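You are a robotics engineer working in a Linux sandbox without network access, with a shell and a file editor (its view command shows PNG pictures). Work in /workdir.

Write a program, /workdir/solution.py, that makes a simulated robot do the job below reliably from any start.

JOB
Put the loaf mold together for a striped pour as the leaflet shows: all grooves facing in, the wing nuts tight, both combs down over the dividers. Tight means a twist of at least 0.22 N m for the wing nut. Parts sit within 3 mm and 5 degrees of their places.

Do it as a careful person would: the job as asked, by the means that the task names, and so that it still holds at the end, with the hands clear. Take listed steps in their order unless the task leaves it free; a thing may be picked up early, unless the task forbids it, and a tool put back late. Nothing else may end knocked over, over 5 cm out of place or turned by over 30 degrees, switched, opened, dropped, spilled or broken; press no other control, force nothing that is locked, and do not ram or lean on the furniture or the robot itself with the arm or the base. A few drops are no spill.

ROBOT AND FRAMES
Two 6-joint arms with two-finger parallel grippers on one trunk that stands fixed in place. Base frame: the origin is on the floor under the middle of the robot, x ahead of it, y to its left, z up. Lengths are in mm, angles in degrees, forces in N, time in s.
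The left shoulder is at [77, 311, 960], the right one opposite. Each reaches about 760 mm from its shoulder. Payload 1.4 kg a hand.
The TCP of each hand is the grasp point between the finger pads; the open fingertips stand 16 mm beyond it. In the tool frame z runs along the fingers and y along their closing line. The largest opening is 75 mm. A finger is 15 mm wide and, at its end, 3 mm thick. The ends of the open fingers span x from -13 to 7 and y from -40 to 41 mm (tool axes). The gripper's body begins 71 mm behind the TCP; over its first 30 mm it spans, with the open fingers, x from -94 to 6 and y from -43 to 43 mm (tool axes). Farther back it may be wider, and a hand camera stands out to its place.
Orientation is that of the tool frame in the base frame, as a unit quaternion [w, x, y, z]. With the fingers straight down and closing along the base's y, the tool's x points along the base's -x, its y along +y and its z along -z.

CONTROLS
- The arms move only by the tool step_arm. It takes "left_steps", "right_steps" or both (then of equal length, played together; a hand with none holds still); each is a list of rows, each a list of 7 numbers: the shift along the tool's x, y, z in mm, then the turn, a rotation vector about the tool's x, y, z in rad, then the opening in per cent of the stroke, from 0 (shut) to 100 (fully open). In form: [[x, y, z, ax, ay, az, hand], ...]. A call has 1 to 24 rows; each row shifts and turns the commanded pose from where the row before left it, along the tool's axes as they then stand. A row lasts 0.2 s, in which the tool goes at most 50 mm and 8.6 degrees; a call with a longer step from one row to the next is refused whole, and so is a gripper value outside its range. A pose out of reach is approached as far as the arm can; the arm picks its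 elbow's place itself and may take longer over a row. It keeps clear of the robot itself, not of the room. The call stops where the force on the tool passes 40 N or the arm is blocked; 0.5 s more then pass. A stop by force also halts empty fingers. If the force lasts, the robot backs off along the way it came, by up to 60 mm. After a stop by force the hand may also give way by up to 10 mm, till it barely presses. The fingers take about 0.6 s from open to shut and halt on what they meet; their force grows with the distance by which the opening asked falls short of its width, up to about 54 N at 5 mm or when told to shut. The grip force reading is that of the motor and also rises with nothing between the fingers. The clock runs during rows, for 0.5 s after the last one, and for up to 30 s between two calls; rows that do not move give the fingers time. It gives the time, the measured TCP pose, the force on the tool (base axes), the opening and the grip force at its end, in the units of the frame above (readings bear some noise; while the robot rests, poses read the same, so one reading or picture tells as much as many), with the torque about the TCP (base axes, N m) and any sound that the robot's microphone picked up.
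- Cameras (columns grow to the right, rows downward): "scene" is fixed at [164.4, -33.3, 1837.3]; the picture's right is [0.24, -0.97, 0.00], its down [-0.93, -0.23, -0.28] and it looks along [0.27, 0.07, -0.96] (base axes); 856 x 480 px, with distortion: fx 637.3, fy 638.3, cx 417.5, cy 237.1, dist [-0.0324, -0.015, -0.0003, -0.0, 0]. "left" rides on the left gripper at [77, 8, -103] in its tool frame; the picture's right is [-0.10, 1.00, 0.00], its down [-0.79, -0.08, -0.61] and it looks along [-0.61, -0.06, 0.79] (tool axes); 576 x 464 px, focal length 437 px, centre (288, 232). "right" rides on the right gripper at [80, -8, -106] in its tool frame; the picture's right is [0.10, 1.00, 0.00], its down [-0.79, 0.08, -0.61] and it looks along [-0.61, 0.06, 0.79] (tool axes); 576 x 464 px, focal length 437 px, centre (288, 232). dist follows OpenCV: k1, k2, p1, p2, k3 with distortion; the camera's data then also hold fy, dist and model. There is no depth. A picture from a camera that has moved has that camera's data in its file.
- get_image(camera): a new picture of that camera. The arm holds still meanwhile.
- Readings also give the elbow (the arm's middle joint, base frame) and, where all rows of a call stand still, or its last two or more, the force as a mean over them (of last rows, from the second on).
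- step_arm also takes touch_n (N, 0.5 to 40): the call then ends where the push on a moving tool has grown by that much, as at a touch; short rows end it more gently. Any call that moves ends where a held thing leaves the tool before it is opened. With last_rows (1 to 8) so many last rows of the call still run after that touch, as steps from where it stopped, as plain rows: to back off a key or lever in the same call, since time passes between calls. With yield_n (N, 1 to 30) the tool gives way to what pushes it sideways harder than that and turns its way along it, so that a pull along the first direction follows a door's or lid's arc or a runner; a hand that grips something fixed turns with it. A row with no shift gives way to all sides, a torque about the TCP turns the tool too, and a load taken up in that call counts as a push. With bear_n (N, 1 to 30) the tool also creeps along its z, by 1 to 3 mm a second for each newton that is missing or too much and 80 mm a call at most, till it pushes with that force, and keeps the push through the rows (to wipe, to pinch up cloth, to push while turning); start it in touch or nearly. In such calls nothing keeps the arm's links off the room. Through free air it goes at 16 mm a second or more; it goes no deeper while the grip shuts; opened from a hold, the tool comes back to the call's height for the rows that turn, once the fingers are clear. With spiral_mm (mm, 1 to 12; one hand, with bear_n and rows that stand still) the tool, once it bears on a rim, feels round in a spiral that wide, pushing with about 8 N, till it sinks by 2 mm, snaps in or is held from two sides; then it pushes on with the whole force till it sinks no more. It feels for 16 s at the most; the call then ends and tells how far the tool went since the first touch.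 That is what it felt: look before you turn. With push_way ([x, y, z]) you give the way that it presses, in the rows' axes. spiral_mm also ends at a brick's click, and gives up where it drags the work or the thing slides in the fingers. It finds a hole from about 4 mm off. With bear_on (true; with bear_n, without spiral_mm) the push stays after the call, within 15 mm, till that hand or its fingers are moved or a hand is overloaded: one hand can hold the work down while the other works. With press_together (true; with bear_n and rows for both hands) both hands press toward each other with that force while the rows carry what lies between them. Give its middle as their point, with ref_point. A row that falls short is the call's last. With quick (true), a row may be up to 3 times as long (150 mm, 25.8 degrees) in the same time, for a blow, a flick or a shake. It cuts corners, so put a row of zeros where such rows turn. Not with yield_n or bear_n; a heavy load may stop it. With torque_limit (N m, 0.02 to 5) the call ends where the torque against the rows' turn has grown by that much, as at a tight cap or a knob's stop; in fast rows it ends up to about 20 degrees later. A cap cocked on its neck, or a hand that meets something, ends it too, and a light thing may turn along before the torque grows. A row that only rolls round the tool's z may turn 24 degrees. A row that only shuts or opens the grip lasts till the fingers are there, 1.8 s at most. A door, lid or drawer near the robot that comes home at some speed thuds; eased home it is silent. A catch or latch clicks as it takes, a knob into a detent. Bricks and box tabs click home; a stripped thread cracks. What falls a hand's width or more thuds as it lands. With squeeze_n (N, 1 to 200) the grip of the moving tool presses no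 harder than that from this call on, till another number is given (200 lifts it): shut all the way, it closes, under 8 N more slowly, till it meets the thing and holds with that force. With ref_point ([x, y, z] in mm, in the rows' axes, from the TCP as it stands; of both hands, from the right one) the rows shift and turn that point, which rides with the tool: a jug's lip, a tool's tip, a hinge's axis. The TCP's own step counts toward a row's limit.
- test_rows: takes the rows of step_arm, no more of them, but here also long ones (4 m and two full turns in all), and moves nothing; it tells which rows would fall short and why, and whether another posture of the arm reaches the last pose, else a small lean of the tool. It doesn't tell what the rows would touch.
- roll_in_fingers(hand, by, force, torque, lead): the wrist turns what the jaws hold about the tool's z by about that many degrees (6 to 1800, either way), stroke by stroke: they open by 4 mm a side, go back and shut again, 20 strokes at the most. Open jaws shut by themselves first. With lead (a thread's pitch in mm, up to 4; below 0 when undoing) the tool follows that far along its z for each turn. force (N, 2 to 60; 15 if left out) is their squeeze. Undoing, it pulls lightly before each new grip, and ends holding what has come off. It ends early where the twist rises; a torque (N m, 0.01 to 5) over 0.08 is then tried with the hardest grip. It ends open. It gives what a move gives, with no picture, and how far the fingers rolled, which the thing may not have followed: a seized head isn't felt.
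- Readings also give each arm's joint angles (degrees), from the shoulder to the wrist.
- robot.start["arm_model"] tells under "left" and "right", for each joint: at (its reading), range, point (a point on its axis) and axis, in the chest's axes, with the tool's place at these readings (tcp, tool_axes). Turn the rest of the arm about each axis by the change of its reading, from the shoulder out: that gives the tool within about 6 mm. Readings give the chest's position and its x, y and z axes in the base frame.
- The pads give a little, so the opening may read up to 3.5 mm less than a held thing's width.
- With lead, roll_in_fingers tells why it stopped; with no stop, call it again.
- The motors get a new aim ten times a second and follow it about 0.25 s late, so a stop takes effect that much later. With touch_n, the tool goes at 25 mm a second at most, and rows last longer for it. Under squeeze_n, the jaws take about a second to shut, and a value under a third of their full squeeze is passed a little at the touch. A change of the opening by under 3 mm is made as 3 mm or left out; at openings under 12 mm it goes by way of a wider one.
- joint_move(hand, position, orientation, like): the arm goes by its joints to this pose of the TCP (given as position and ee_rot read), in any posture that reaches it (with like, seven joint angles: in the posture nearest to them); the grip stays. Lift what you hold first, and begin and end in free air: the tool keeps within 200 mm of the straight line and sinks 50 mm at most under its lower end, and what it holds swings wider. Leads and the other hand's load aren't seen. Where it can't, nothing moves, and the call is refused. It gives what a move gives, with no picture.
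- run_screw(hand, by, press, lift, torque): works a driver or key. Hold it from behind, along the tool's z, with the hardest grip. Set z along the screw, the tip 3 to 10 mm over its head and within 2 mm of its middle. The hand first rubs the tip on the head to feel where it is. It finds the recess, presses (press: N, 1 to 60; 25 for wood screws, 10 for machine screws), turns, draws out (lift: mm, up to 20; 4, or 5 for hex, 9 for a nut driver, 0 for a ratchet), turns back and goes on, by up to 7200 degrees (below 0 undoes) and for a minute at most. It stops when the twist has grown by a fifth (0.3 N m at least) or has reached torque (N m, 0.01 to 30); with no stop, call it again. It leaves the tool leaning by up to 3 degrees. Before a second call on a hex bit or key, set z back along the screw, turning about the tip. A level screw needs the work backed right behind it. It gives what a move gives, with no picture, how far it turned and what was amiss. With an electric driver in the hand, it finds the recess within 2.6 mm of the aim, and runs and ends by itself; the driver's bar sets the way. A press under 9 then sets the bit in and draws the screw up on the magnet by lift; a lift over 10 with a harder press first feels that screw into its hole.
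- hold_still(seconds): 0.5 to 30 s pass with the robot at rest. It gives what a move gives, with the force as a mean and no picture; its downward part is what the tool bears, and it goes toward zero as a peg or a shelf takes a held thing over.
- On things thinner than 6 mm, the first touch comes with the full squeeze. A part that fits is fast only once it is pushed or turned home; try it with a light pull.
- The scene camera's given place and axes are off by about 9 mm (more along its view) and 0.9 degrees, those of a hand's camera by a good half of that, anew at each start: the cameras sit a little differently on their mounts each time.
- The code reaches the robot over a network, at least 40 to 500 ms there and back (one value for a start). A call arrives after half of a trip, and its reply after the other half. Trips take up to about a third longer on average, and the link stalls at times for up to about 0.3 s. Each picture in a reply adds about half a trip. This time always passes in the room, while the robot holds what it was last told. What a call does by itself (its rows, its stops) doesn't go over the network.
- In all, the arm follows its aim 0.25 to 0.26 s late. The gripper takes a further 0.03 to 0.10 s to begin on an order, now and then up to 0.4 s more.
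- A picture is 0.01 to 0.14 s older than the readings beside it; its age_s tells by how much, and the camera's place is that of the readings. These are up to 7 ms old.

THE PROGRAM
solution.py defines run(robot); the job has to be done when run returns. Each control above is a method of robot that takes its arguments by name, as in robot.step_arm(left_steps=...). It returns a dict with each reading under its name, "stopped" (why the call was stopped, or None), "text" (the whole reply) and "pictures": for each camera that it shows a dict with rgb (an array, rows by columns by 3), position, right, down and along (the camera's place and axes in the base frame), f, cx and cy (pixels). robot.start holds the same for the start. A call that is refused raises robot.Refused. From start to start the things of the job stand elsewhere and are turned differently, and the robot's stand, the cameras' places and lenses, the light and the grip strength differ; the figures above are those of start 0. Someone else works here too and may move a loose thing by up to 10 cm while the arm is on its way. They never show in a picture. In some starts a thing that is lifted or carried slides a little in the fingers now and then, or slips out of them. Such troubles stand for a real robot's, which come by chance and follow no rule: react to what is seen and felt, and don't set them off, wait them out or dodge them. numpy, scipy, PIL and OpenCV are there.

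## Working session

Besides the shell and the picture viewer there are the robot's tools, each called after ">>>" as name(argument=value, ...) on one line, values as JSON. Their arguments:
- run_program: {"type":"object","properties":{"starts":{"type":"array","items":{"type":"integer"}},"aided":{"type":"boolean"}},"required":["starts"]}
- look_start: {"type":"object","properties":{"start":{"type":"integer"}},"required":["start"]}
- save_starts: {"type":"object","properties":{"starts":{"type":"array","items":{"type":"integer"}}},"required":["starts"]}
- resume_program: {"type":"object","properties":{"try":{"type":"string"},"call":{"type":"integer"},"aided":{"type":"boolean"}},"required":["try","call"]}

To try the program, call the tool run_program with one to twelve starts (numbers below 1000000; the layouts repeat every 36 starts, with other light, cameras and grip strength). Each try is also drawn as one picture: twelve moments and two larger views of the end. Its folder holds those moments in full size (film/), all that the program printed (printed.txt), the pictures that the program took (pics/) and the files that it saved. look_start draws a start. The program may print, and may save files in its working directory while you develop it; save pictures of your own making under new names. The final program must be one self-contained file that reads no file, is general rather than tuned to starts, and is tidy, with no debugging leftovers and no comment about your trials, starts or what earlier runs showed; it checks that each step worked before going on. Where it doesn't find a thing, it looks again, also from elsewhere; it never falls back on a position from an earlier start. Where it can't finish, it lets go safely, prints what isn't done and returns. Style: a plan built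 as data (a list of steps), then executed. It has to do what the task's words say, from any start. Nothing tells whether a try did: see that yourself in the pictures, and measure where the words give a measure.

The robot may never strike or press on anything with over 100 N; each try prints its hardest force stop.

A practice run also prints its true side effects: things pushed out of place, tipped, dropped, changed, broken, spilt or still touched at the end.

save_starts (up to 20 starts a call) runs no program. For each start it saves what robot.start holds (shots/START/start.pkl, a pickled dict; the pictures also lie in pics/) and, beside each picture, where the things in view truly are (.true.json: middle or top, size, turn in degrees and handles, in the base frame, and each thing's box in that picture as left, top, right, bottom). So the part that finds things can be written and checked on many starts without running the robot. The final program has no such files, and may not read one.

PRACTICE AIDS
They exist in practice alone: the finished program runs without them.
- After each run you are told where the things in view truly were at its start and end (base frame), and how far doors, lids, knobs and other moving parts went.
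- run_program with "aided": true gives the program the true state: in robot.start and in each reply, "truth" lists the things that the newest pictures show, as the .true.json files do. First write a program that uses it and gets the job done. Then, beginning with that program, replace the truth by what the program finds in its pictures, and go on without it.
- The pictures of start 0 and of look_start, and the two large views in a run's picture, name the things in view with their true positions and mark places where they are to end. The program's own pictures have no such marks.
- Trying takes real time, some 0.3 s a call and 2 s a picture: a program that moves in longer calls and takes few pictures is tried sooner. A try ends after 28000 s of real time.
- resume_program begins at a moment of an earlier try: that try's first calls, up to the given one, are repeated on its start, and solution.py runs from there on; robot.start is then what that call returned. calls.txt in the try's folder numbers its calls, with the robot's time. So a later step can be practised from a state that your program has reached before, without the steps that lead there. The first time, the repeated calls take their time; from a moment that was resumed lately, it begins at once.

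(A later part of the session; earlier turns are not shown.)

```bash
cd /workdir; cat src/e_space.py src/f_cell.py
```

```text
# ---------------------------------------------------------------- free space

STAND = np.array([[[-75, -415, 808], [166, 415, 896]], [[-70, -45, 896], [15, 45, 1400]], [[-110, -150, 1330], [90, 150, 1600]]], float)
NEXT, AFTER = [1, 2, 0], [2, 0, 1]


def placed(boxes, T):
    """Boxes as rows of centre, half size and axes."""
    return np.hstack([apply(T, boxes.mean(1)), (boxes[:, 1] - boxes[:, 0]) / 2, np.tile(T[:3, :3].ravel(), (len(boxes), 1))])


def tops(rows):
    return rows[:, 2] + (np.abs(rows[:, 12:]) * rows[:, 3:6]).sum(1)


def separation(A, B, enough=40.0):
    """The least distance between two sets of boxes, up to `enough`; below 0 they overlap."""
    Rb = B[:, 6:].reshape(-1, 3, 3)
    outside = np.maximum(np.abs((A[None, :, :3] - B[:, None, :3]) @ Rb) - B[:, None, 3:6], 0)
    j, i = np.nonzero(np.sqrt((outside ** 2).sum(-1)) - np.sqrt((A[:, 3:6] ** 2).sum(1)) < enough)
    if not len(i):
        return enough
    Ra, a, b = A[i, 6:].reshape(-1, 3, 3), A[i, 3:6, None], B[j, None, 3:6]
    R = Ra.transpose(0, 2, 1) @ Rb[j]
    t = Ra.transpose(0, 2, 1) @ (B[j, :3] - A[i, :3])[..., None]
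    Q = np.abs(R)
    faces_a = np.abs(t[..., 0]) - a[..., 0] - (Q * b).sum(2)
    faces_b = np.abs((t * R).sum(1)) - b[:, 0] - (Q * a).sum(1)
    crossed = (np.abs(t[:, AFTER] * R[:, NEXT] - t[:, NEXT] * R[:, AFTER]) - a[:, NEXT] * Q[:, AFTER] - a[:, AFTER] * Q[:, NEXT]
               - b[..., NEXT] * Q[..., AFTER] - b[..., AFTER] * Q[..., NEXT] - 0.01) / np.sqrt(np.maximum(1 - R ** 2, 1e-6))
    return min(enough, float(np.maximum(np.maximum(faces_a, faces_b).max(1), crossed.max((1, 2))).min()))


class Table:
    """The table top, found as the rectangle that holds the most wood. Walls stand behind it and to its right."""

    SIZE, CELL, LOW = np.array([700, 1260]), 5, np.array([100, -820])

    def __init__(self):
        x, y = np.meshgrid(np.arange(self.LOW[0], 1140, self.CELL), np.arange(self.LOW[1], 900, self.CELL), indexing='ij')
        self.points = np.stack([x, y, np.full(x.shape, TABLE)], -1)
        self.wood, self.near, self.right = np.zeros(x.shape, np.float32), None, None

    def add(self, view, weight):
        self.wood += weight * (lookup(view.share['wood'], view.project(self.points)) - 0.4) * view.shows(self.points)
        total = cv2.integral(self.wood)
        a, b = self.SIZE // self.CELL
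        inside = total[a:, b:] - total[:-a, b:] - total[a:, :-b] + total[:-a, :-b]
        self.near, self.right = self.LOW + self.CELL * (np.array(np.unravel_index(inside.argmax(), inside.shape)) - 0.5)

    def inset(self, points):
        """How far points lie inside the table's edges."""
        p = np.asarray(points)[..., :2] - [self.near, self.right]
        return np.minimum(p, self.SIZE - p).min(-1)

    def boxes(self):
        far, left = np.array([self.near, self.right]) + self.SIZE
        return placed(np.array([[[self.near - 30, self.right, TABLE - 60], [far, left + 30, TABLE]],
                                [[-FAR, self.right - 300, 0], [far, self.right + 5, 2000]],
                                [[far, self.right, 0], [far + 300, left, 2000]],
                                [[0, left + 130, 0], [far, left + 400, 2000]]]), np.eye(4))


def links(hand, q):
    """Boxes round the shoulder, upper arm, forearm and wrist."""
    _, points, axes = chain(hand, q)
    rows = []
    for a, b, half in ((points[0] - 60 * Z, points[0] + Z, 42), (points[1], points[2], 42), (points[2], points[3], 46), (points[3], points[4], 50)):
        way = unit(b - a)
        R = np.column_stack([np.cross(axes[1], way), axes[1], way])
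        rows.append(np.concatenate([(a + b) / 2, [half, half, np.linalg.norm(b - a) / 2 + 35], R.ravel()]))
    return np.array(rows)


class Space:
    """What one arm has to keep clear of."""

    def __init__(self, arm, obstacles):
        self.arm, self.obstacles = arm, obstacles

    def room(self, q, gap, load=None, enough=40.0):
        """Clearance of the whole arm at these joint readings; `load` is a carried (shape, pose in the hand)."""
        T = self.arm.tool.place(q)
        own = links(self.arm.hand, q)
        hand = placed(self.arm.hull(gap), T)
        if load is not None:
            hand = np.vstack([hand, placed(load[0].hull, T @ load[1])])
        return min(separation(np.vstack([hand, own[2:]]), self.obstacles, enough), separation(hand, own[:2], enough) + 10)

    def grazing(self):
        """The same space for fingertips that are meant to come down to the table or a board."""
        rows = self.obstacles.copy()
        rows[tops(rows) < TABLE + BOARD_THICK + 3, 2] -= 4
        return Space(self.arm, rows)

    def fits(self, T, gap, margin):
        q = self.arm.tool.solve(T)
        return slack(q) > 3 and self.room(q, gap, None, margin + 1) > margin

    def route(self, start, goal, gap, load=None, margin=25.0):
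        """Joint waypoints from start to goal, or None. Close to either end, less clearance is asked for."""
        tool = self.arm.tool
        ends = [(tool.place(q), self.room(q, gap, load)) for q in (start, goal)]

        def passable(a, b):
            n = int(np.abs(b - a) @ [0.5, 0.5, 0.4, 0.25, 0.2, 0.15]) + 2
            for s in np.random.default_rng(0).permutation(np.linspace(0, 1, n)):
                q = a + s * (b - a)
                T = tool.place(q)
                need = min([margin] + [room - 2 + 0.12 * np.dot(apart(T, end), [1, 1]) for end, room in ends])
                if self.room(q, gap, load, need + 1) < need:
                    return False
            return True

        nodes = [start, goal]
        for q, (T, _) in zip((start, goal), ends):
            inward = unit((shoulder(self.arm.hand) - T[:3, 3]) * [1, 1, 0])
            for up, back in ((35, 0), (70, 0), (110, 0), (160, 0), (40, 40), (80, 60), (140, 70), (200, 90), (60, -60), (170, -70), (240, -60)):
                nodes.append(tool.solve(shifted(T, up * Z + back * inward)))
        rng = np.random.default_rng(0)
        for extra in (0, 25, 60):
            nodes = [q for q in nodes[2:] + [(start + goal) / 2 + rng.normal([0, -10, -5, 0, 0, 0], [25, 15, 20, 20, 20, 40]) for _ in range(extra)]
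                     if slack(q) > 2 and self.room(q, gap, load) > min(margin, ends[0][1] + 5, ends[1][1] + 5)]
            nodes = [start, goal] + nodes
            path = shortest(nodes, passable)
            if path:
                return path
        return None


def shortest(nodes, passable):
    """The shortest chain from the first node to the second; links are tested only when they come up."""
    Q = np.array(nodes) * [1, 1, 1, 0.5, 0.5, 0.25]
    cost = np.linalg.norm(Q[:, None] - Q[None], axis=-1) + 8
    good = set()
    for _ in range(150):
        distance, before = dijkstra(cost, indices=0, return_predecessors=True)
        if not np.isfinite(distance[1]):
            return None
        order = [1]
        while order[0]:
            order.insert(0, before[order[0]])
        for i, j in zip(order, order[1:]):
            if (i, j) not in good and not passable(nodes[i], nodes[j]):
                cost[i, j] = cost[j, i] = 0
                break
            good.add((i, j))
        else:
            return [nodes[i] for i in order[1:]]
    return None


# ---------------------------------------------------------------- moving and looking

class Trouble(Exception):
    """A step did not go as planned."""


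class NoWay(Trouble):
    """No clear route was found."""


def read_frame(reply, hand):
    w, x, y, z = reply[hand + '_ee_rot']
    return frame(Rotation.from_quat([x, y, z, w]).as_matrix(), reply[hand + '_position'])


def read_joints(reply, hand):
    q = inverse(hand, read_frame(reply, hand))
    return np.delete(reply[hand + '_joint angles'], 2) if q is None else q


def scene_view(picture):
    return View(picture, Thing('camera', camera_frame(picture)), colour_cast(picture['rgb']))


class Arm:
    """One arm: where it is, where it was told to be, and what it holds."""

    DEAD_BAND = np.array([0.2, 0.33, 0.22, 0.18, 0.22, 0.2])
    DROOP = np.array([0, 0.7, 0.7, 0.7, 0.7, 0])

    def __init__(self, hand, start, belief):
        self.hand, self.held, self.hulls = hand, None, {}
        self.tool = belief.add(Tool(hand, read_joints(start, hand)), np.diag(Tool.SPREAD ** 2))
        picture = start['pictures'][hand]
        self.camera = belief.add(Thing('camera', inv(read_frame(start, hand)) @ camera_frame(picture), self.tool), spread(6, 0.3))
        self.casts, self.lens = [colour_cast(picture['rgb'])], Lens(picture, None)
        self.aim, self.opening, self.gap = read_frame(start, hand), STROKE, start[hand + '_finger_gap']

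    @property
    def T(self):
        return self.tool.T

    @property
    def q(self):
        return self.tool.q

    @property
    def load(self):
        return None if self.held is None else (self.held.shape, self.held.local)

    def hull(self, gap):
        if round(gap) not in self.hulls:
            self.hulls[round(gap)] = gripper_shape(round(gap), self.camera.local[:3, 3]).hull
        return self.hulls[round(gap)]

    def boxes(self, q=None, gap=None):
        q = self.q if q is None else q
        T = self.tool.place(q)
        rows = [links(self.hand, q), placed(self.hull(gap or self.gap), T)]
        return np.vstack(rows + ([placed(self.held.shape.hull, T @ self.held.local)] if self.held else []))

    def droop(self, q):
        """By how much the joints hang behind their aim under the load in the hand."""
        T, points, axes = chain(self.hand, q)
        return self.DROOP * self.tool.load * 0.00981 * (np.cross(T[:3, 3] - points, Z) * axes).sum(1)


class Cell:
    """The robot, and what it knows of the table."""

    def __init__(self, robot):
        self.robot, self.belief, self.things = robot, Belief(), []
        self.arms = {hand: Arm(hand, robot.start, self.belief) for hand in SIDE}
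        self.reply, self.table, self.rng = robot.start, Table(), np.random.default_rng(0)
        self.clips, self.reserved, self.watched = [], [], False
        self.table.add(scene_view(robot.start['pictures']['scene']), 1.0)

    def other(self, arm):
        return self.arms[OTHER[arm.hand]]

    def all(self, kind):
        return [thing for thing in self.things if thing.kind == kind]

    @property
    def base(self):
        return self.all('base')[0]

    def add(self, thing, S):
        self.things.append(thing)
        return self.belief.add(thing, S)

    def forget(self, thing):
        self.things.remove(thing)
        self.belief.remove(thing)

    def obstacles(self, without=()):
        rows = [placed(STAND, np.eye(4)), self.table.boxes(), *self.clips]
        rows += [placed(t.shape.hull, t.T) for t in self.things if t not in without and not t.held]
        return np.vstack(rows)

    def space(self, arm, without=(), alone=False):
        """Free space for an arm; `alone` assumes that the other one has made way."""
        rows = self.obstacles(without)
        if not alone:
            rows = np.vstack([rows, self.other(arm).boxes() + np.array([0] * 3 + [8] * 3 + [0] * 9)])
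        return Space(arm, rows)

    def send(self, orders, **options):
        """Play lists of (commanded frame, opening in mm), one per arm. Gives the reason for a stop, or None."""
        count = max(len(rows) for rows in orders.values())
        for first in range(0, count, 24):
            steps = {}
            for arm, rows in orders.items():
                steps[arm.hand + '_steps'] = []
                for k in range(first, min(first + 24, count)):
                    T, opening = rows[min(k, len(rows) - 1)]
                    steps[arm.hand + '_steps'].append([*map(float, twist(inv(arm.aim) @ T)), float(np.clip(opening / STROKE * 100, 0, 100))])
                    arm.aim, arm.opening = T, opening
            self.reply = self.robot.step_arm(**steps, **options)
            for arm in self.arms.values():
                self.belief.follow(arm.tool, read_joints(self.reply, arm.hand))
                arm.gap = self.reply[arm.hand + '_finger_gap']
            if self.reply['stopped']:
                for arm in orders:
                    arm.aim = read_frame(self.reply, arm.hand)
                return self.reply['stopped']
        return None

    def rows_through(self, arm, waypoints, speed, opening=None):
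        """Rows along joint waypoints, leading each joint by its dead band and its droop. Also gives the last lead."""
        opening = arm.opening if opening is None else opening
        aim = inverse(arm.hand, arm.aim)
        lead = np.clip(aim - arm.q - arm.droop(arm.q), -arm.DEAD_BAND, arm.DEAD_BAND)
        rows, here = [], arm.q
        for q in waypoints:
            share = np.minimum(np.abs(q - here) / 0.12, 1)
            lead = lead + share * (np.sign(q - here) * arm.DEAD_BAND - lead)
            goal = q + lead + arm.droop(q)
            rows += [(T, opening) for T in joint_line(arm.hand, aim, goal, speed)]
            aim, here = goal, q
        return rows, lead

    def go(self, plans, speed=35.0, opening=None, free=True, **options):
        """Move arms through their joint waypoints. In `free` air, whatever they miss by corrects later aims."""
        made = {arm: self.rows_through(arm, waypoints, speed, opening) for arm, waypoints in plans.items()}
        stopped = self.send({arm: rows for arm, (rows, _) in made.items()}, **options)
        for arm, (_, lead) in made.items():
            if free and not stopped:
                arm.aim = between(arm.aim, forward(arm.hand, arm.q + lead + arm.droop(arm.q)), 0.6)
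        return stopped

    def line(self, arm, T, step=12.0):
        """Joint waypoints on the straight way to a true pose."""
        mm, degrees = apart(arm.T, T)
        n = max(1, math.ceil(max(mm / step, degrees / 6)))
        waypoints = [arm.tool.solve(between(arm.T, T, (k + 1) / n)) for k in range(n)]
        if min(slack(q) for q in waypoints) < 0:
            raise Trouble('a straight move leads out of reach')
        return waypoints

    def slide(self, arm, T, step=12.0, opening=None, free=True, **options):
        return self.go({arm: self.line(arm, T, step)}, 35.0, opening, free, **options)

    def travel(self, arm, goal, opening=None, without=()):
        """Go round everything to these joint readings."""
        gap = arm.gap if opening is None else max(arm.gap, opening)
        route = self.space(arm, without).route(arm.q, goal, gap, arm.load)
        if route is None:
            raise NoWay(f'no way for the {arm.hand} arm')
        stopped = self.go({arm: route}, 35.0, opening)
        if stopped:
            raise Trouble(f'the {arm.hand} arm stopped: {stopped}')

    def fingers(self, arm, opening, **options):
        return self.send({arm: [(arm.aim, opening)] * 4}, **options)

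    def solids(self, but=None):
        solids = [(gripper_shape(arm.gap, None), arm.T) for arm in self.arms.values()]
        return solids + [(t.shape, t.T) for t in self.things if t is not but]

    def picture(self, arm):
        picture = self.robot.get_image(camera=arm.hand)['pictures'][arm.hand]
        if len(arm.casts) < 9:
            arm.casts.append(colour_cast(picture['rgb']))
        return View(picture, arm.camera, np.median(arm.casts, 0))

    def check_mount(self, arm, view):
        """The fingers in the picture tell where the camera truly sits."""
        fingers = Thing('fingers', np.eye(4), arm.tool)
        fingers.shape = gripper_shape(arm.gap)
        found, take = self.belief.measure(view, fingers, [], Trace(view, fingers.shape, fingers.T, []))
        if found.support > 0.6:
            take()

    def regard(self, view):
        """Fit everything known that the view shows, the plainest first. Gives each thing's match."""
        solids = self.solids()
        traces = {t: Trace(view, t.shape, t.T, [s for s in solids if s[0] is not t.shape or np.abs(s[1] - t.T).max() > 0]) for t in self.things}
        shown = [t for t in self.things if traces[t].seen > 8]
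        doubts = {t: traces[t].doubt(self.belief.covariance(t, view.camera)) for t in shown}
        matches = {}
        for thing in sorted(shown, key=lambda t: (doubts[t] + 2) / traces[t].seen):
            solids = self.solids(thing)
            trace = Trace(view, thing.shape, thing.T, solids)
            if trace.seen < 8 + 2 * min(10, trace.doubt(self.belief.covariance(thing, view.camera)) if trace.count else 0):
                continue
            found, take = self.belief.measure(view, thing, solids, trace)
            found.good = found.support > 0.55 and found.surprise < 40
            if found.good:
                take()
            matches[thing] = found
        return matches

    def look(self, arm):
        return self.regard(self.picture(arm))


def joint_line(hand, a, b, speed):
    """Tool frames between two sets of joint angles, spaced to suit a row."""
    n = 1
    while True:
        frames = [forward(hand, a + (b - a) * k / n) for k in range(n + 1)]
        worst = max(max(mm / speed, degrees / 8) for mm, degrees in map(apart, frames, frames[1:]))
        if worst <= 1:
            return frames[1:]
        n = max(n + 1, int(n * min(worst, 4)))
```

```bash
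cd /workdir; cat src/g_plan.py src/h_hands.py
```

```text
# ---------------------------------------------------------------- where the parts belong

class Seat:
    """A part's place on the base. The part starts to engage `entry` mm above it, in the parts of kind `guide`."""

    def __init__(self, name, kind, place, yaws, entry, guide=None):
        self.name, self.kind, self.entry, self.guide = name, kind, entry, guide
        self.poses = [frame(turn(Z, yaw), place) for yaw in yaws]
        self.place = np.array(place, float)


WALL_TOP = BASE_THICK + WALL_HIGH
WALL_SEATS = [Seat(f'long wall {n + 1}', 'wall', (0, j * STUD_Y, BASE_THICK), [90 - 90 * j], STUD_TOP - BASE_THICK)
              for n, j in enumerate(BOTH)]
PLATE_SEATS = [Seat(f'end plate {n + 1}', 'plate', (i * GROOVE_X, 0, BASE_THICK), [-90 * i], WALL_HIGH, 'wall')
               for n, i in enumerate(BOTH)]
NUT_SEATS = [Seat(f'wing nut {n + 1}', 'nut', (i * STUD_X, j * STUD_Y, STUD_TOP), range(0, 360, 15), 0)
             for n, (i, j) in enumerate([(-1, -1), (1, 1), (-1, 1), (1, -1)])]
DIVIDER_SEATS = [Seat(f'divider {n + 1}', 'divider', (0, k * LANE, BASE_THICK), [0, 180], WALL_HIGH, 'plate')
                 for n, k in enumerate((0, -1, 1))]
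COMB_SEATS = [Seat(f'comb {n + 1}', 'comb', (i * NOTCH_X, 0, WALL_TOP - NOTCH_DEEP), [90, -90], 23, 'wall')
              for n, i in enumerate(BOTH)]


# ---------------------------------------------------------------- ways to hold a part

FINGERTIP = np.array([[6.7, 0, TIP], [-4.5, 0, TIP], [-9.0, 0, 10.0]])
GRIP_DEPTH = {'wall': 28.0, 'plate': 26.0, 'divider': 24.0, 'comb': 15.0}
# Lines across a wing nut that the pads can pinch: between its tips, from a tip to the hub's foot, and along the hub.
NUT_CHORDS = np.array([[[-17.5, 0, 13.5], [17.5, 0, 13.5]], [[-7.5, 0, 0], [16.2, 0, 18.2]], [[-16.2, 0, 18.2], [7.5, 0, 0]],
                       [[0, 0, 0], [0, 0, 17]]])
NUT_PAD = np.array([0.8, 0, 9])
LEANS = range(-44, 45, 4)
LIFT = 35.0


def upright(T):
    return T[2, 2] > 0.8


def pinch(point, down, across, lean, depth, pad, cant=0):
    """The tool frame that has the pad's point `pad` on the line down through `point`, and its tips `depth` below."""
    R = turn(np.cross(across, down), cant) @ turn(across, lean) @ axes_zy(down, across)
    T = frame(R, point - R @ pad)
    return shifted(T, down * (depth - ((apply(T, FINGERTIP) - point) @ down).max()))


class Grip:
    """The tool's frame in a part's frame, and the width between the pads."""

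    def __init__(self, local, width, cost):
        self.local, self.width, self.cost = local, width, cost
        self.opening = min(STROKE, width + 13)


def grips(kind, T, rough=False):
    """The ways to take hold of a part that rests at T; `rough` ones serve only to fetch it."""
    length, thickness, height = np.diff(SHAPES[kind].bounds, axis=0)[0]
    down = -T[2, :3]
    holds = []
    if kind == 'nut':
        for k, (a, b) in enumerate(NUT_CHORDS[:4 if rough and not upright(T) else 1]):
            across = unit(b - a - down * ((b - a) @ down))
            for cant in (-14, 0, 14) if rough else (0,):
                width = np.linalg.norm(b - a)
                depth = (10 if upright(T) else 7.4) - width / 2 * abs(math.sin(math.radians(cant)))
                holds.append(((a + b) / 2, down, across, depth, NUT_PAD, cant, width, 0.7 * k + abs(cant) / 6))
    for x in () if kind == 'nut' else length * np.array([-0.3, -0.15, 0, 0.15, 0.3] if rough else [0]):
        if upright(T):
            depth = GRIP_DEPTH[kind]
            holds.append(([x, 0, height], -Z, Y, depth, [-0.2 * depth, 0, TIP - 0.6 * depth], 0, thickness, abs(x) / 10))
        else:
            side, depth = np.sign(down[1]), thickness - 1.5
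            holds.append(([x, -side * thickness / 2, height / 2], side * Y, Z, depth, [-0.1 * depth, 0, TIP - 0.5 * depth], 0, height, abs(x) / 10))
    found = [Grip(pinch(np.array(point), way, flip * across, lean, depth, pad, cant), width, cost + (lean / 35) ** 2)
             for point, way, across, depth, pad, cant, width, cost in holds for lean in LEANS for flip in BOTH if width < STROKE]
    own = placed(SHAPES[kind].hull, np.eye(4))
    palm = gripper_shape(STROKE, np.array([80.0, 0, -106])).hull[2 * len(FINGER_SLABS):]
    return [grip for grip in found if separation(placed(palm, grip.local), own) > 4]


def strain(space, T, opening, rise):
    """How awkward it is to have the tool at T and to rise from there; infinite if it cannot be done."""
    tool = space.arm.tool
    q = tool.solve(T)
    spare = slack(q)
    if spare > 4:
        top = tool.solve(shifted(T, rise * Z))
        spare = min(spare, slack(top))
    if spare <= 4:
        return math.inf
    room = space.room(q, opening, None, 12)
    if room < 3 or space.room(top, opening, None, 12) < 6:
        return math.inf
    return 20 / spare + 12 / room


class Move:
    """One arm takes a part with one grip and lets it go at `pose`, from where it comes to `rest`."""

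    def __init__(self, cost, arm, thing, grip, pose, rest=None):
        self.cost, self.arm, self.thing, self.grip, self.pose, self.rest = cost, arm, thing, grip, pose, rest


def cheapest(moves):
    return min((move for move in moves if move and move.cost < math.inf), key=lambda move: move.cost, default=None)


class Planner:
    """Finds how a part gets to its seat: at once, or by way of places where it is set down and taken anew."""

    def __init__(self, cell, thing):
        self.cell, self.thing, self.kind = cell, thing, thing.kind
        self.spaces = {arm: cell.space(arm, [thing], alone=True).grazing() for arm in cell.arms.values()}
        self.obstacles = np.vstack([cell.obstacles([thing])] + cell.reserved)
        self.takes = self.ways_to_take(grips(self.kind, thing.T))

    def strain_at(self, arm, grip, T, rise=LIFT):
        return strain(self.spaces[arm], T @ grip.local, grip.opening, rise)

    def ways_to_take(self, choice):
        T = self.thing.T
        moves = [Move(grip.cost + self.strain_at(arm, grip, T) + self.cell.rng.uniform(0, self.thing.failures), arm, self.thing, grip, T)
                 for arm in self.spaces for grip in choice]
        return sorted((move for move in moves if move.cost < math.inf), key=lambda move: move.cost)

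    def into_seat(self, arm, grip, seat, cost=0.0):
        """The easiest of a seat's poses for this grip; that pose is given in the base's frame."""
        base, steepness = self.cell.base.T, -grip.local[2, 2]
        return cheapest(Move(cost + 4 * (1 - steepness) + self.strain_at(arm, grip, base @ pose, seat.entry + 15), arm, self.thing, grip, pose)
                        for pose in seat.poses if steepness > (0.78 if self.kind == 'nut' else 0.65))

    def direct(self, seat):
        return cheapest(self.into_seat(take.arm, take.grip, seat, take.cost) for take in self.takes)

    def free_place(self, attitude):
        """A random pose in this attitude on the table or on a board, and a cost for its nearness to things; or None."""
        table, shape, rng = self.cell.table, SHAPES[self.kind], self.cell.rng
        T = frame(turn(Z, rng.uniform(0, 360)) @ attitude, [*rng.uniform([max(table.near, 230), max(table.right, -520)], [600, 560]), 0])
        corners = apply(T, shape.corners)
        if table.inset(corners).min() < (22 if self.kind == 'nut' else 8):
            return None
        floor = TABLE + BOARD_THICK * any((np.abs(apply(inv(board.T), corners)[:, :2]) < board.shape.bounds[1, :2] - 6).all()
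                                         for board in self.cell.all('board'))
        T[2, 3] = floor + (HUB_RADIUS if self.kind == 'nut' and not upright(T) else -corners[:, 2].min())
        room = separation(placed(shape.hull, T), self.obstacles[tops(self.obstacles) > floor + 4])
        return None if room < 14 else (T, 25 / room + np.linalg.norm(T[:2, 3] - self.cell.base.T[:2, 3]) / 400)

    def set_down(self, take, rest):
        """The cheapest way to leave the part at `rest`. A nut that is let go tipped falls upright."""
        moves = []
        for tip in (-28, -18, 0, 18, 28) if self.kind == 'nut' and upright(rest) and not upright(take.pose) else (0,):
            pose = shifted(rest @ frame(turn(X, tip)), HUB_RADIUS * abs(math.sin(math.radians(tip))) * Z)
            steepness = -(pose @ take.grip.local)[2, 2]
            if steepness > 0.68:
                cost = take.cost + (tip / 22) ** 2 + 3 * (1 - steepness) + self.strain_at(take.arm, take.grip, pose)
                moves.append(Move(cost, take.arm, self.thing, take.grip, pose, rest))
        return cheapest(moves)

    def to_table(self, takes, attitude, onward):
        """The best move to a free place at which one of the `onward` moves can take over."""
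        moves = []
        for _ in range(1500 if takes and onward else 0):
            rest, cost = self.free_place(attitude) or (None, math.inf)
            cost += first_finite(move.cost + self.strain_at(move.arm, move.grip, rest) for move in onward if rest is not None)
            move = cost < math.inf and next(filter(None, (self.set_down(take, rest) for take in takes)), None)
            if move:
                move.cost += cost
                moves.append(move)
                if len(moves) == 30:
                    break
        return cheapest(moves)

    def regrip(self, seat):
        """Stand the part where it can be taken to its seat from."""
        onward = [self.into_seat(arm, grip, seat, grip.cost) for arm in self.spaces for grip in grips(self.kind, np.eye(4))[::3]]
        takes = [take for take in self.takes if -take.grip.local[2, 2] > 0.25]
        return self.to_table(takes, np.eye(3), sorted(filter(None, onward), key=lambda move: move.cost))

    def fetch(self):
        """Bring the part, held anyhow, to an open place where it is easy to take from its top."""
        attitude = np.eye(3) if upright(self.thing.T) else self.thing.T[:3, :3]
        choice = grips(self.kind, frame(attitude))
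        if self.kind == 'nut':
            choice = [grip for grip in choice if -grip.local[2, 2] > 0.5]
        onward = [Move(grip.cost, arm, self.thing, grip, None) for arm in self.spaces for grip in choice]
        return self.to_table(self.ways_to_take(grips(self.kind, self.thing.T, rough=True))[:25], attitude, sorted(onward, key=lambda move: move.cost))


def first_finite(costs):
    return next((cost for cost in costs if cost < math.inf), math.inf)


# ---------------------------------------------------------------- handling

SQUEEZE = {'nut': 18, 'wings': 30, 'base': 20}
CLIP_HIGH = 30.0


class Lost(Trouble):
    """A thing is not where it was believed to be."""

    def __init__(self, thing):
        super().__init__(f'lost sight of a {thing.kind}')
        self.thing = thing


class Hands(Cell):
    """Reaching, watching, taking and putting down."""

    def mark_clips(self):
        """The clips that hold plates and dividers upright stay behind when these are taken."""
        self.clips = [placed(thing.shape.bounds[None] * [1, 1, 0] + [[-3, -8, 0], [3, 8, CLIP_HIGH]], thing.T)
                      for thing in self.all('plate') + self.all('divider')]

    def park(self, arm):
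        side = -SIDE[arm.hand]
        self.travel(arm, arm.tool.solve(frame(TOOL_DOWN, [270, 340 * side, 1030])))

    def reach(self, arm, T, opening=None, onward=(), without=()):
        """Travel to a true pose. The other arm makes way if it is near that pose or those that follow."""
        goals = [arm.tool.solve(pose) for pose in (T, *onward)]
        if min(map(slack, goals)) < 0:
            raise Trouble('a place is out of reach')
        other = self.other(arm)
        if min(separation(arm.boxes(q, opening), other.boxes()) for q in goals) < 30:
            self.park(other)
        try:
            self.travel(arm, goals[0], opening, without)
        except NoWay:
            self.park(other)
            self.travel(arm, goals[0], opening, without)

    def expect(self, arm, *things):
        """Look, and follow these things if they have shifted a little. Gives those that were seen."""
        view = self.picture(arm)
        matches = self.regard(view)
        for thing in things:
            for mm, degrees in ((3, 3), (9, 10)):
                if thing in matches and not matches[thing].good:
                    matches[thing] = self.follow(view, thing, thing.play(mm, degrees))
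        return [thing for thing in things if thing in matches and matches[thing].good]

    def follow(self, view, thing, S):
        """Fit a thing that may have moved by S; the belief changes only if it fits well."""
        before, solids = self.belief.P.copy(), self.solids(thing)
        self.belief.loosen(thing, S)
        found, take = self.belief.measure(view, thing, solids, Trace(view, thing.shape, thing.T, solids))
        found.good = found.support > 0.65 and found.surprise < 25
        note('   follow', thing.kind, round(found.support, 2), found.good and dT(thing.T, found.T))
        if found.good:
            take()
        else:
            self.belief.P = before
        return found

    def viewpoints(self, arm, point, count, keep_clear=(), distance=(150, 330), rise=(15, 75)):
        """Joint readings at which the arm's camera looks at a point."""
        space = Space(arm, np.vstack([self.space(arm).obstacles, *keep_clear]))
        home, mount, found = heading(shoulder(arm.hand) - point), inv(arm.camera.local), []
        for _ in range(count * 60):
            up = math.radians(self.rng.uniform(*rise))
            way = level(home + self.rng.normal(0, 60)) * math.cos(up) + Z * math.sin(up)
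            R = axes_zy(-way, X) @ turn(Z, self.rng.uniform(0, 360)) @ turn(X, -self.rng.uniform(3, 14))
            q = arm.tool.solve(frame(R, point + way * self.rng.uniform(*distance)) @ mount)
            if slack(q) > 5 and space.room(q, STROKE, None, 26) > 25:
                found.append(q)
                if len(found) == count:
                    break
        if space.room(arm.q, STROKE, None, 26) > 20:
            found.append(arm.q)
        return found

    def watch(self, arm, things, points, keep_clear=()):
        """Bring a free hand's camera to where it best tells how these things stand at these points."""
        others = [(gripper_shape(self.other(arm).gap), self.other(arm).T)]
        fingers, prior = gripper_shape(STROKE), np.linalg.inv(spread(2, 2))

        def doubt(q):
            T = arm.tool.place(q)
            arm.lens.camera, total = Thing('camera', T @ arm.camera.local), 0.0
            for thing in things:
                solids = others + [(fingers, T)] + [(t.shape, t.T) for t in self.things if t is not thing and t.parent]
                trace = Trace(arm.lens, thing.shape, thing.T, solids, 10.0)
                H = prior.copy()
                if trace.count:
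                    weight = trace.weight / (1 + 0.16 * np.bincount(trace.edge, trace.weight))[trace.edge]
                    H += (trace.J.T * weight) @ trace.J
                for p in apply(inv(thing.T), points):
                    A = adjoint(frame(None, -p))[:3]
                    total += np.trace(A @ np.linalg.solve(H, A.T))
            return total * (0.7 if q is arm.q else 1 + np.abs(q - arm.q).sum() / 1500)

        for q in sorted(self.viewpoints(arm, np.mean(points, 0), 24, keep_clear), key=doubt)[:4]:
            try:
                if q is not arm.q:
                    self.travel(arm, q, STROKE)
                return True
            except NoWay:
                continue
        return False

    def shut(self, arm, kind):
        if kind == 'nut':
            self.send({arm: [(arm.aim, 0.0)] * 8}, squeeze_n=6)
        self.send({arm: [(arm.aim, 0.0)] * 6}, squeeze_n=SQUEEZE.get(kind, 200))

    def attach(self, arm, thing):
        """The pads have centred the part between them and, unless it is a nut, squared it."""
        local = inv(arm.T) @ thing.T
        if thing.kind != 'nut':
            across = local[:3, np.abs(local[1, :3]).argmax()]
            local = turned_about(local, rot(np.cross(across * np.sign(across[1]), Y)), 5 * Z)
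        middle = apply(local, thing.shape.middle)
        local = shifted(local, -middle[1] * Y)
        self.belief.put(thing, local, arm.tool, spread(0.1, 0.1))
        self.belief.loosen(thing, thing.play(1.5, 4 if thing.kind == 'nut' else 2))
        arm.held, thing.seat = thing, None
        arm.tool.load = KILOGRAMS[thing.kind]

    def detach(self, arm, T, parent, S):
        thing, arm.held, arm.tool.load = arm.held, None, 0.0
        self.belief.put(thing, T if parent is None else inv(parent.T) @ T, parent, S)

    def check_grip(self, arm, width):
        if abs(arm.gap - width + 0.5) > min(4.0, 0.75 * width):
            thing = arm.held
            self.detach(arm, thing.T, None, spread(20, 30))
            raise Lost(thing)

    def take(self, move):
        """Come down over a part, looking on the way, grip it and lift it."""
        arm, thing, grip = move.arm, move.thing, move.grip
        note('TAKE', thing.kind, arm.hand, thing.middle, 'lean', round(math.degrees(math.acos(-(thing.T @ grip.local)[2, 2]))), 'cost', round(move.cost, 1))

        def above(height):
            return shifted(thing.T @ grip.local, height * Z)

        start = next((h for h in (75, 55) if self.space(arm, alone=True).fits(above(h), grip.opening, 15)), LIFT)
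        self.reach(arm, above(start), grip.opening, [above(0)])
        if not self.expect(arm, thing):
            raise Lost(thing)
        for height in [LIFT - 10 * (thing.kind == 'nut')] * (start > LIFT) + [8, 0]:
            if self.slide(arm, above(height), 6.0, free=height > 0, touch_n=7) and apart(arm.T, above(height))[0] > 3:
                note('   blocked', height, dT(above(0), arm.T), feel(self, arm))
                self.slide(arm, above(start))
                raise Trouble(f'the hand is blocked over a {thing.kind}')
            if height:
                self.expect(arm, thing)
        note('   at grip', dT(above(0), arm.T))
        self.shut(arm, thing.kind)
        note('   shut', feel(self, arm))
        if abs(arm.gap - grip.width + 0.5) > min(4.0, 0.75 * grip.width):
            self.fingers(arm, grip.opening)
            self.belief.loosen(thing, thing.play(3, 10))
            self.slide(arm, shifted(arm.T, LIFT * Z))
            raise Trouble(f'missed the grip on a {thing.kind}')
        self.attach(arm, thing)
        lift = next(h for h in (70, 55, 45, LIFT, 0) if slack(arm.tool.solve(shifted(arm.T, h * Z))) > 2)
        self.slide(arm, shifted(arm.T, lift * Z), 8.0)
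        note('   lifted', feel(self, arm))
        self.check_grip(arm, grip.width)
        self.expect(arm, thing)
        note('   in hand', dT(inv(grip.local), thing.local))

    def carry(self, arm, grip, T, onward=()):
        """Bring the held part to T and see how it now sits in the hand."""
        thing = arm.held
        try:
            self.reach(arm, T @ inv(thing.local), None, [pose @ inv(thing.local) for pose in onward])
        finally:
            self.check_grip(arm, grip.width)
        self.belief.loosen(thing, thing.play(0.7, 1))
        self.expect(arm, thing)

    def lower(self, arm, T, step=8.0, **options):
        """Move the held part straight to T."""
        return self.slide(arm, T @ inv(arm.held.local), step, **options)

    def let_go(self, arm, grip, T, parent, S):
        self.detach(arm, T, parent, S)
        self.go({arm: [arm.q]}, free=False)
        self.fingers(arm, grip.opening, squeeze_n=200)
        lift = next(h for h in (55, 45, LIFT, 25, 0) if slack(arm.tool.solve(shifted(arm.T, h * Z))) > 1)
        self.slide(arm, shifted(arm.T, lift * Z))

    def put_down(self, move):
        arm, thing = move.arm, move.thing
        note('PUT', thing.kind, move.rest[:3, 3])
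        self.carry(arm, move.grip, shifted(move.pose, LIFT * Z), [move.pose])
        self.lower(arm, shifted(move.pose, 5 * Z))
        self.lower(arm, shifted(move.pose, -2.0 * Z), 2.0, free=False)
        note('   down', dT(move.pose, thing.T), feel(self, arm))
        rest = shifted(move.rest, (thing.T - move.pose)[:3, 3] * [1, 1, 0])
        self.let_go(arm, move.grip, rest, None, spread(0.5, 0.5))
        self.belief.loosen(thing, thing.play(3, 10) if thing.kind == 'nut' else thing.play(1.5, 2))
        if not self.expect(arm, thing):
            raise Lost(thing)
```

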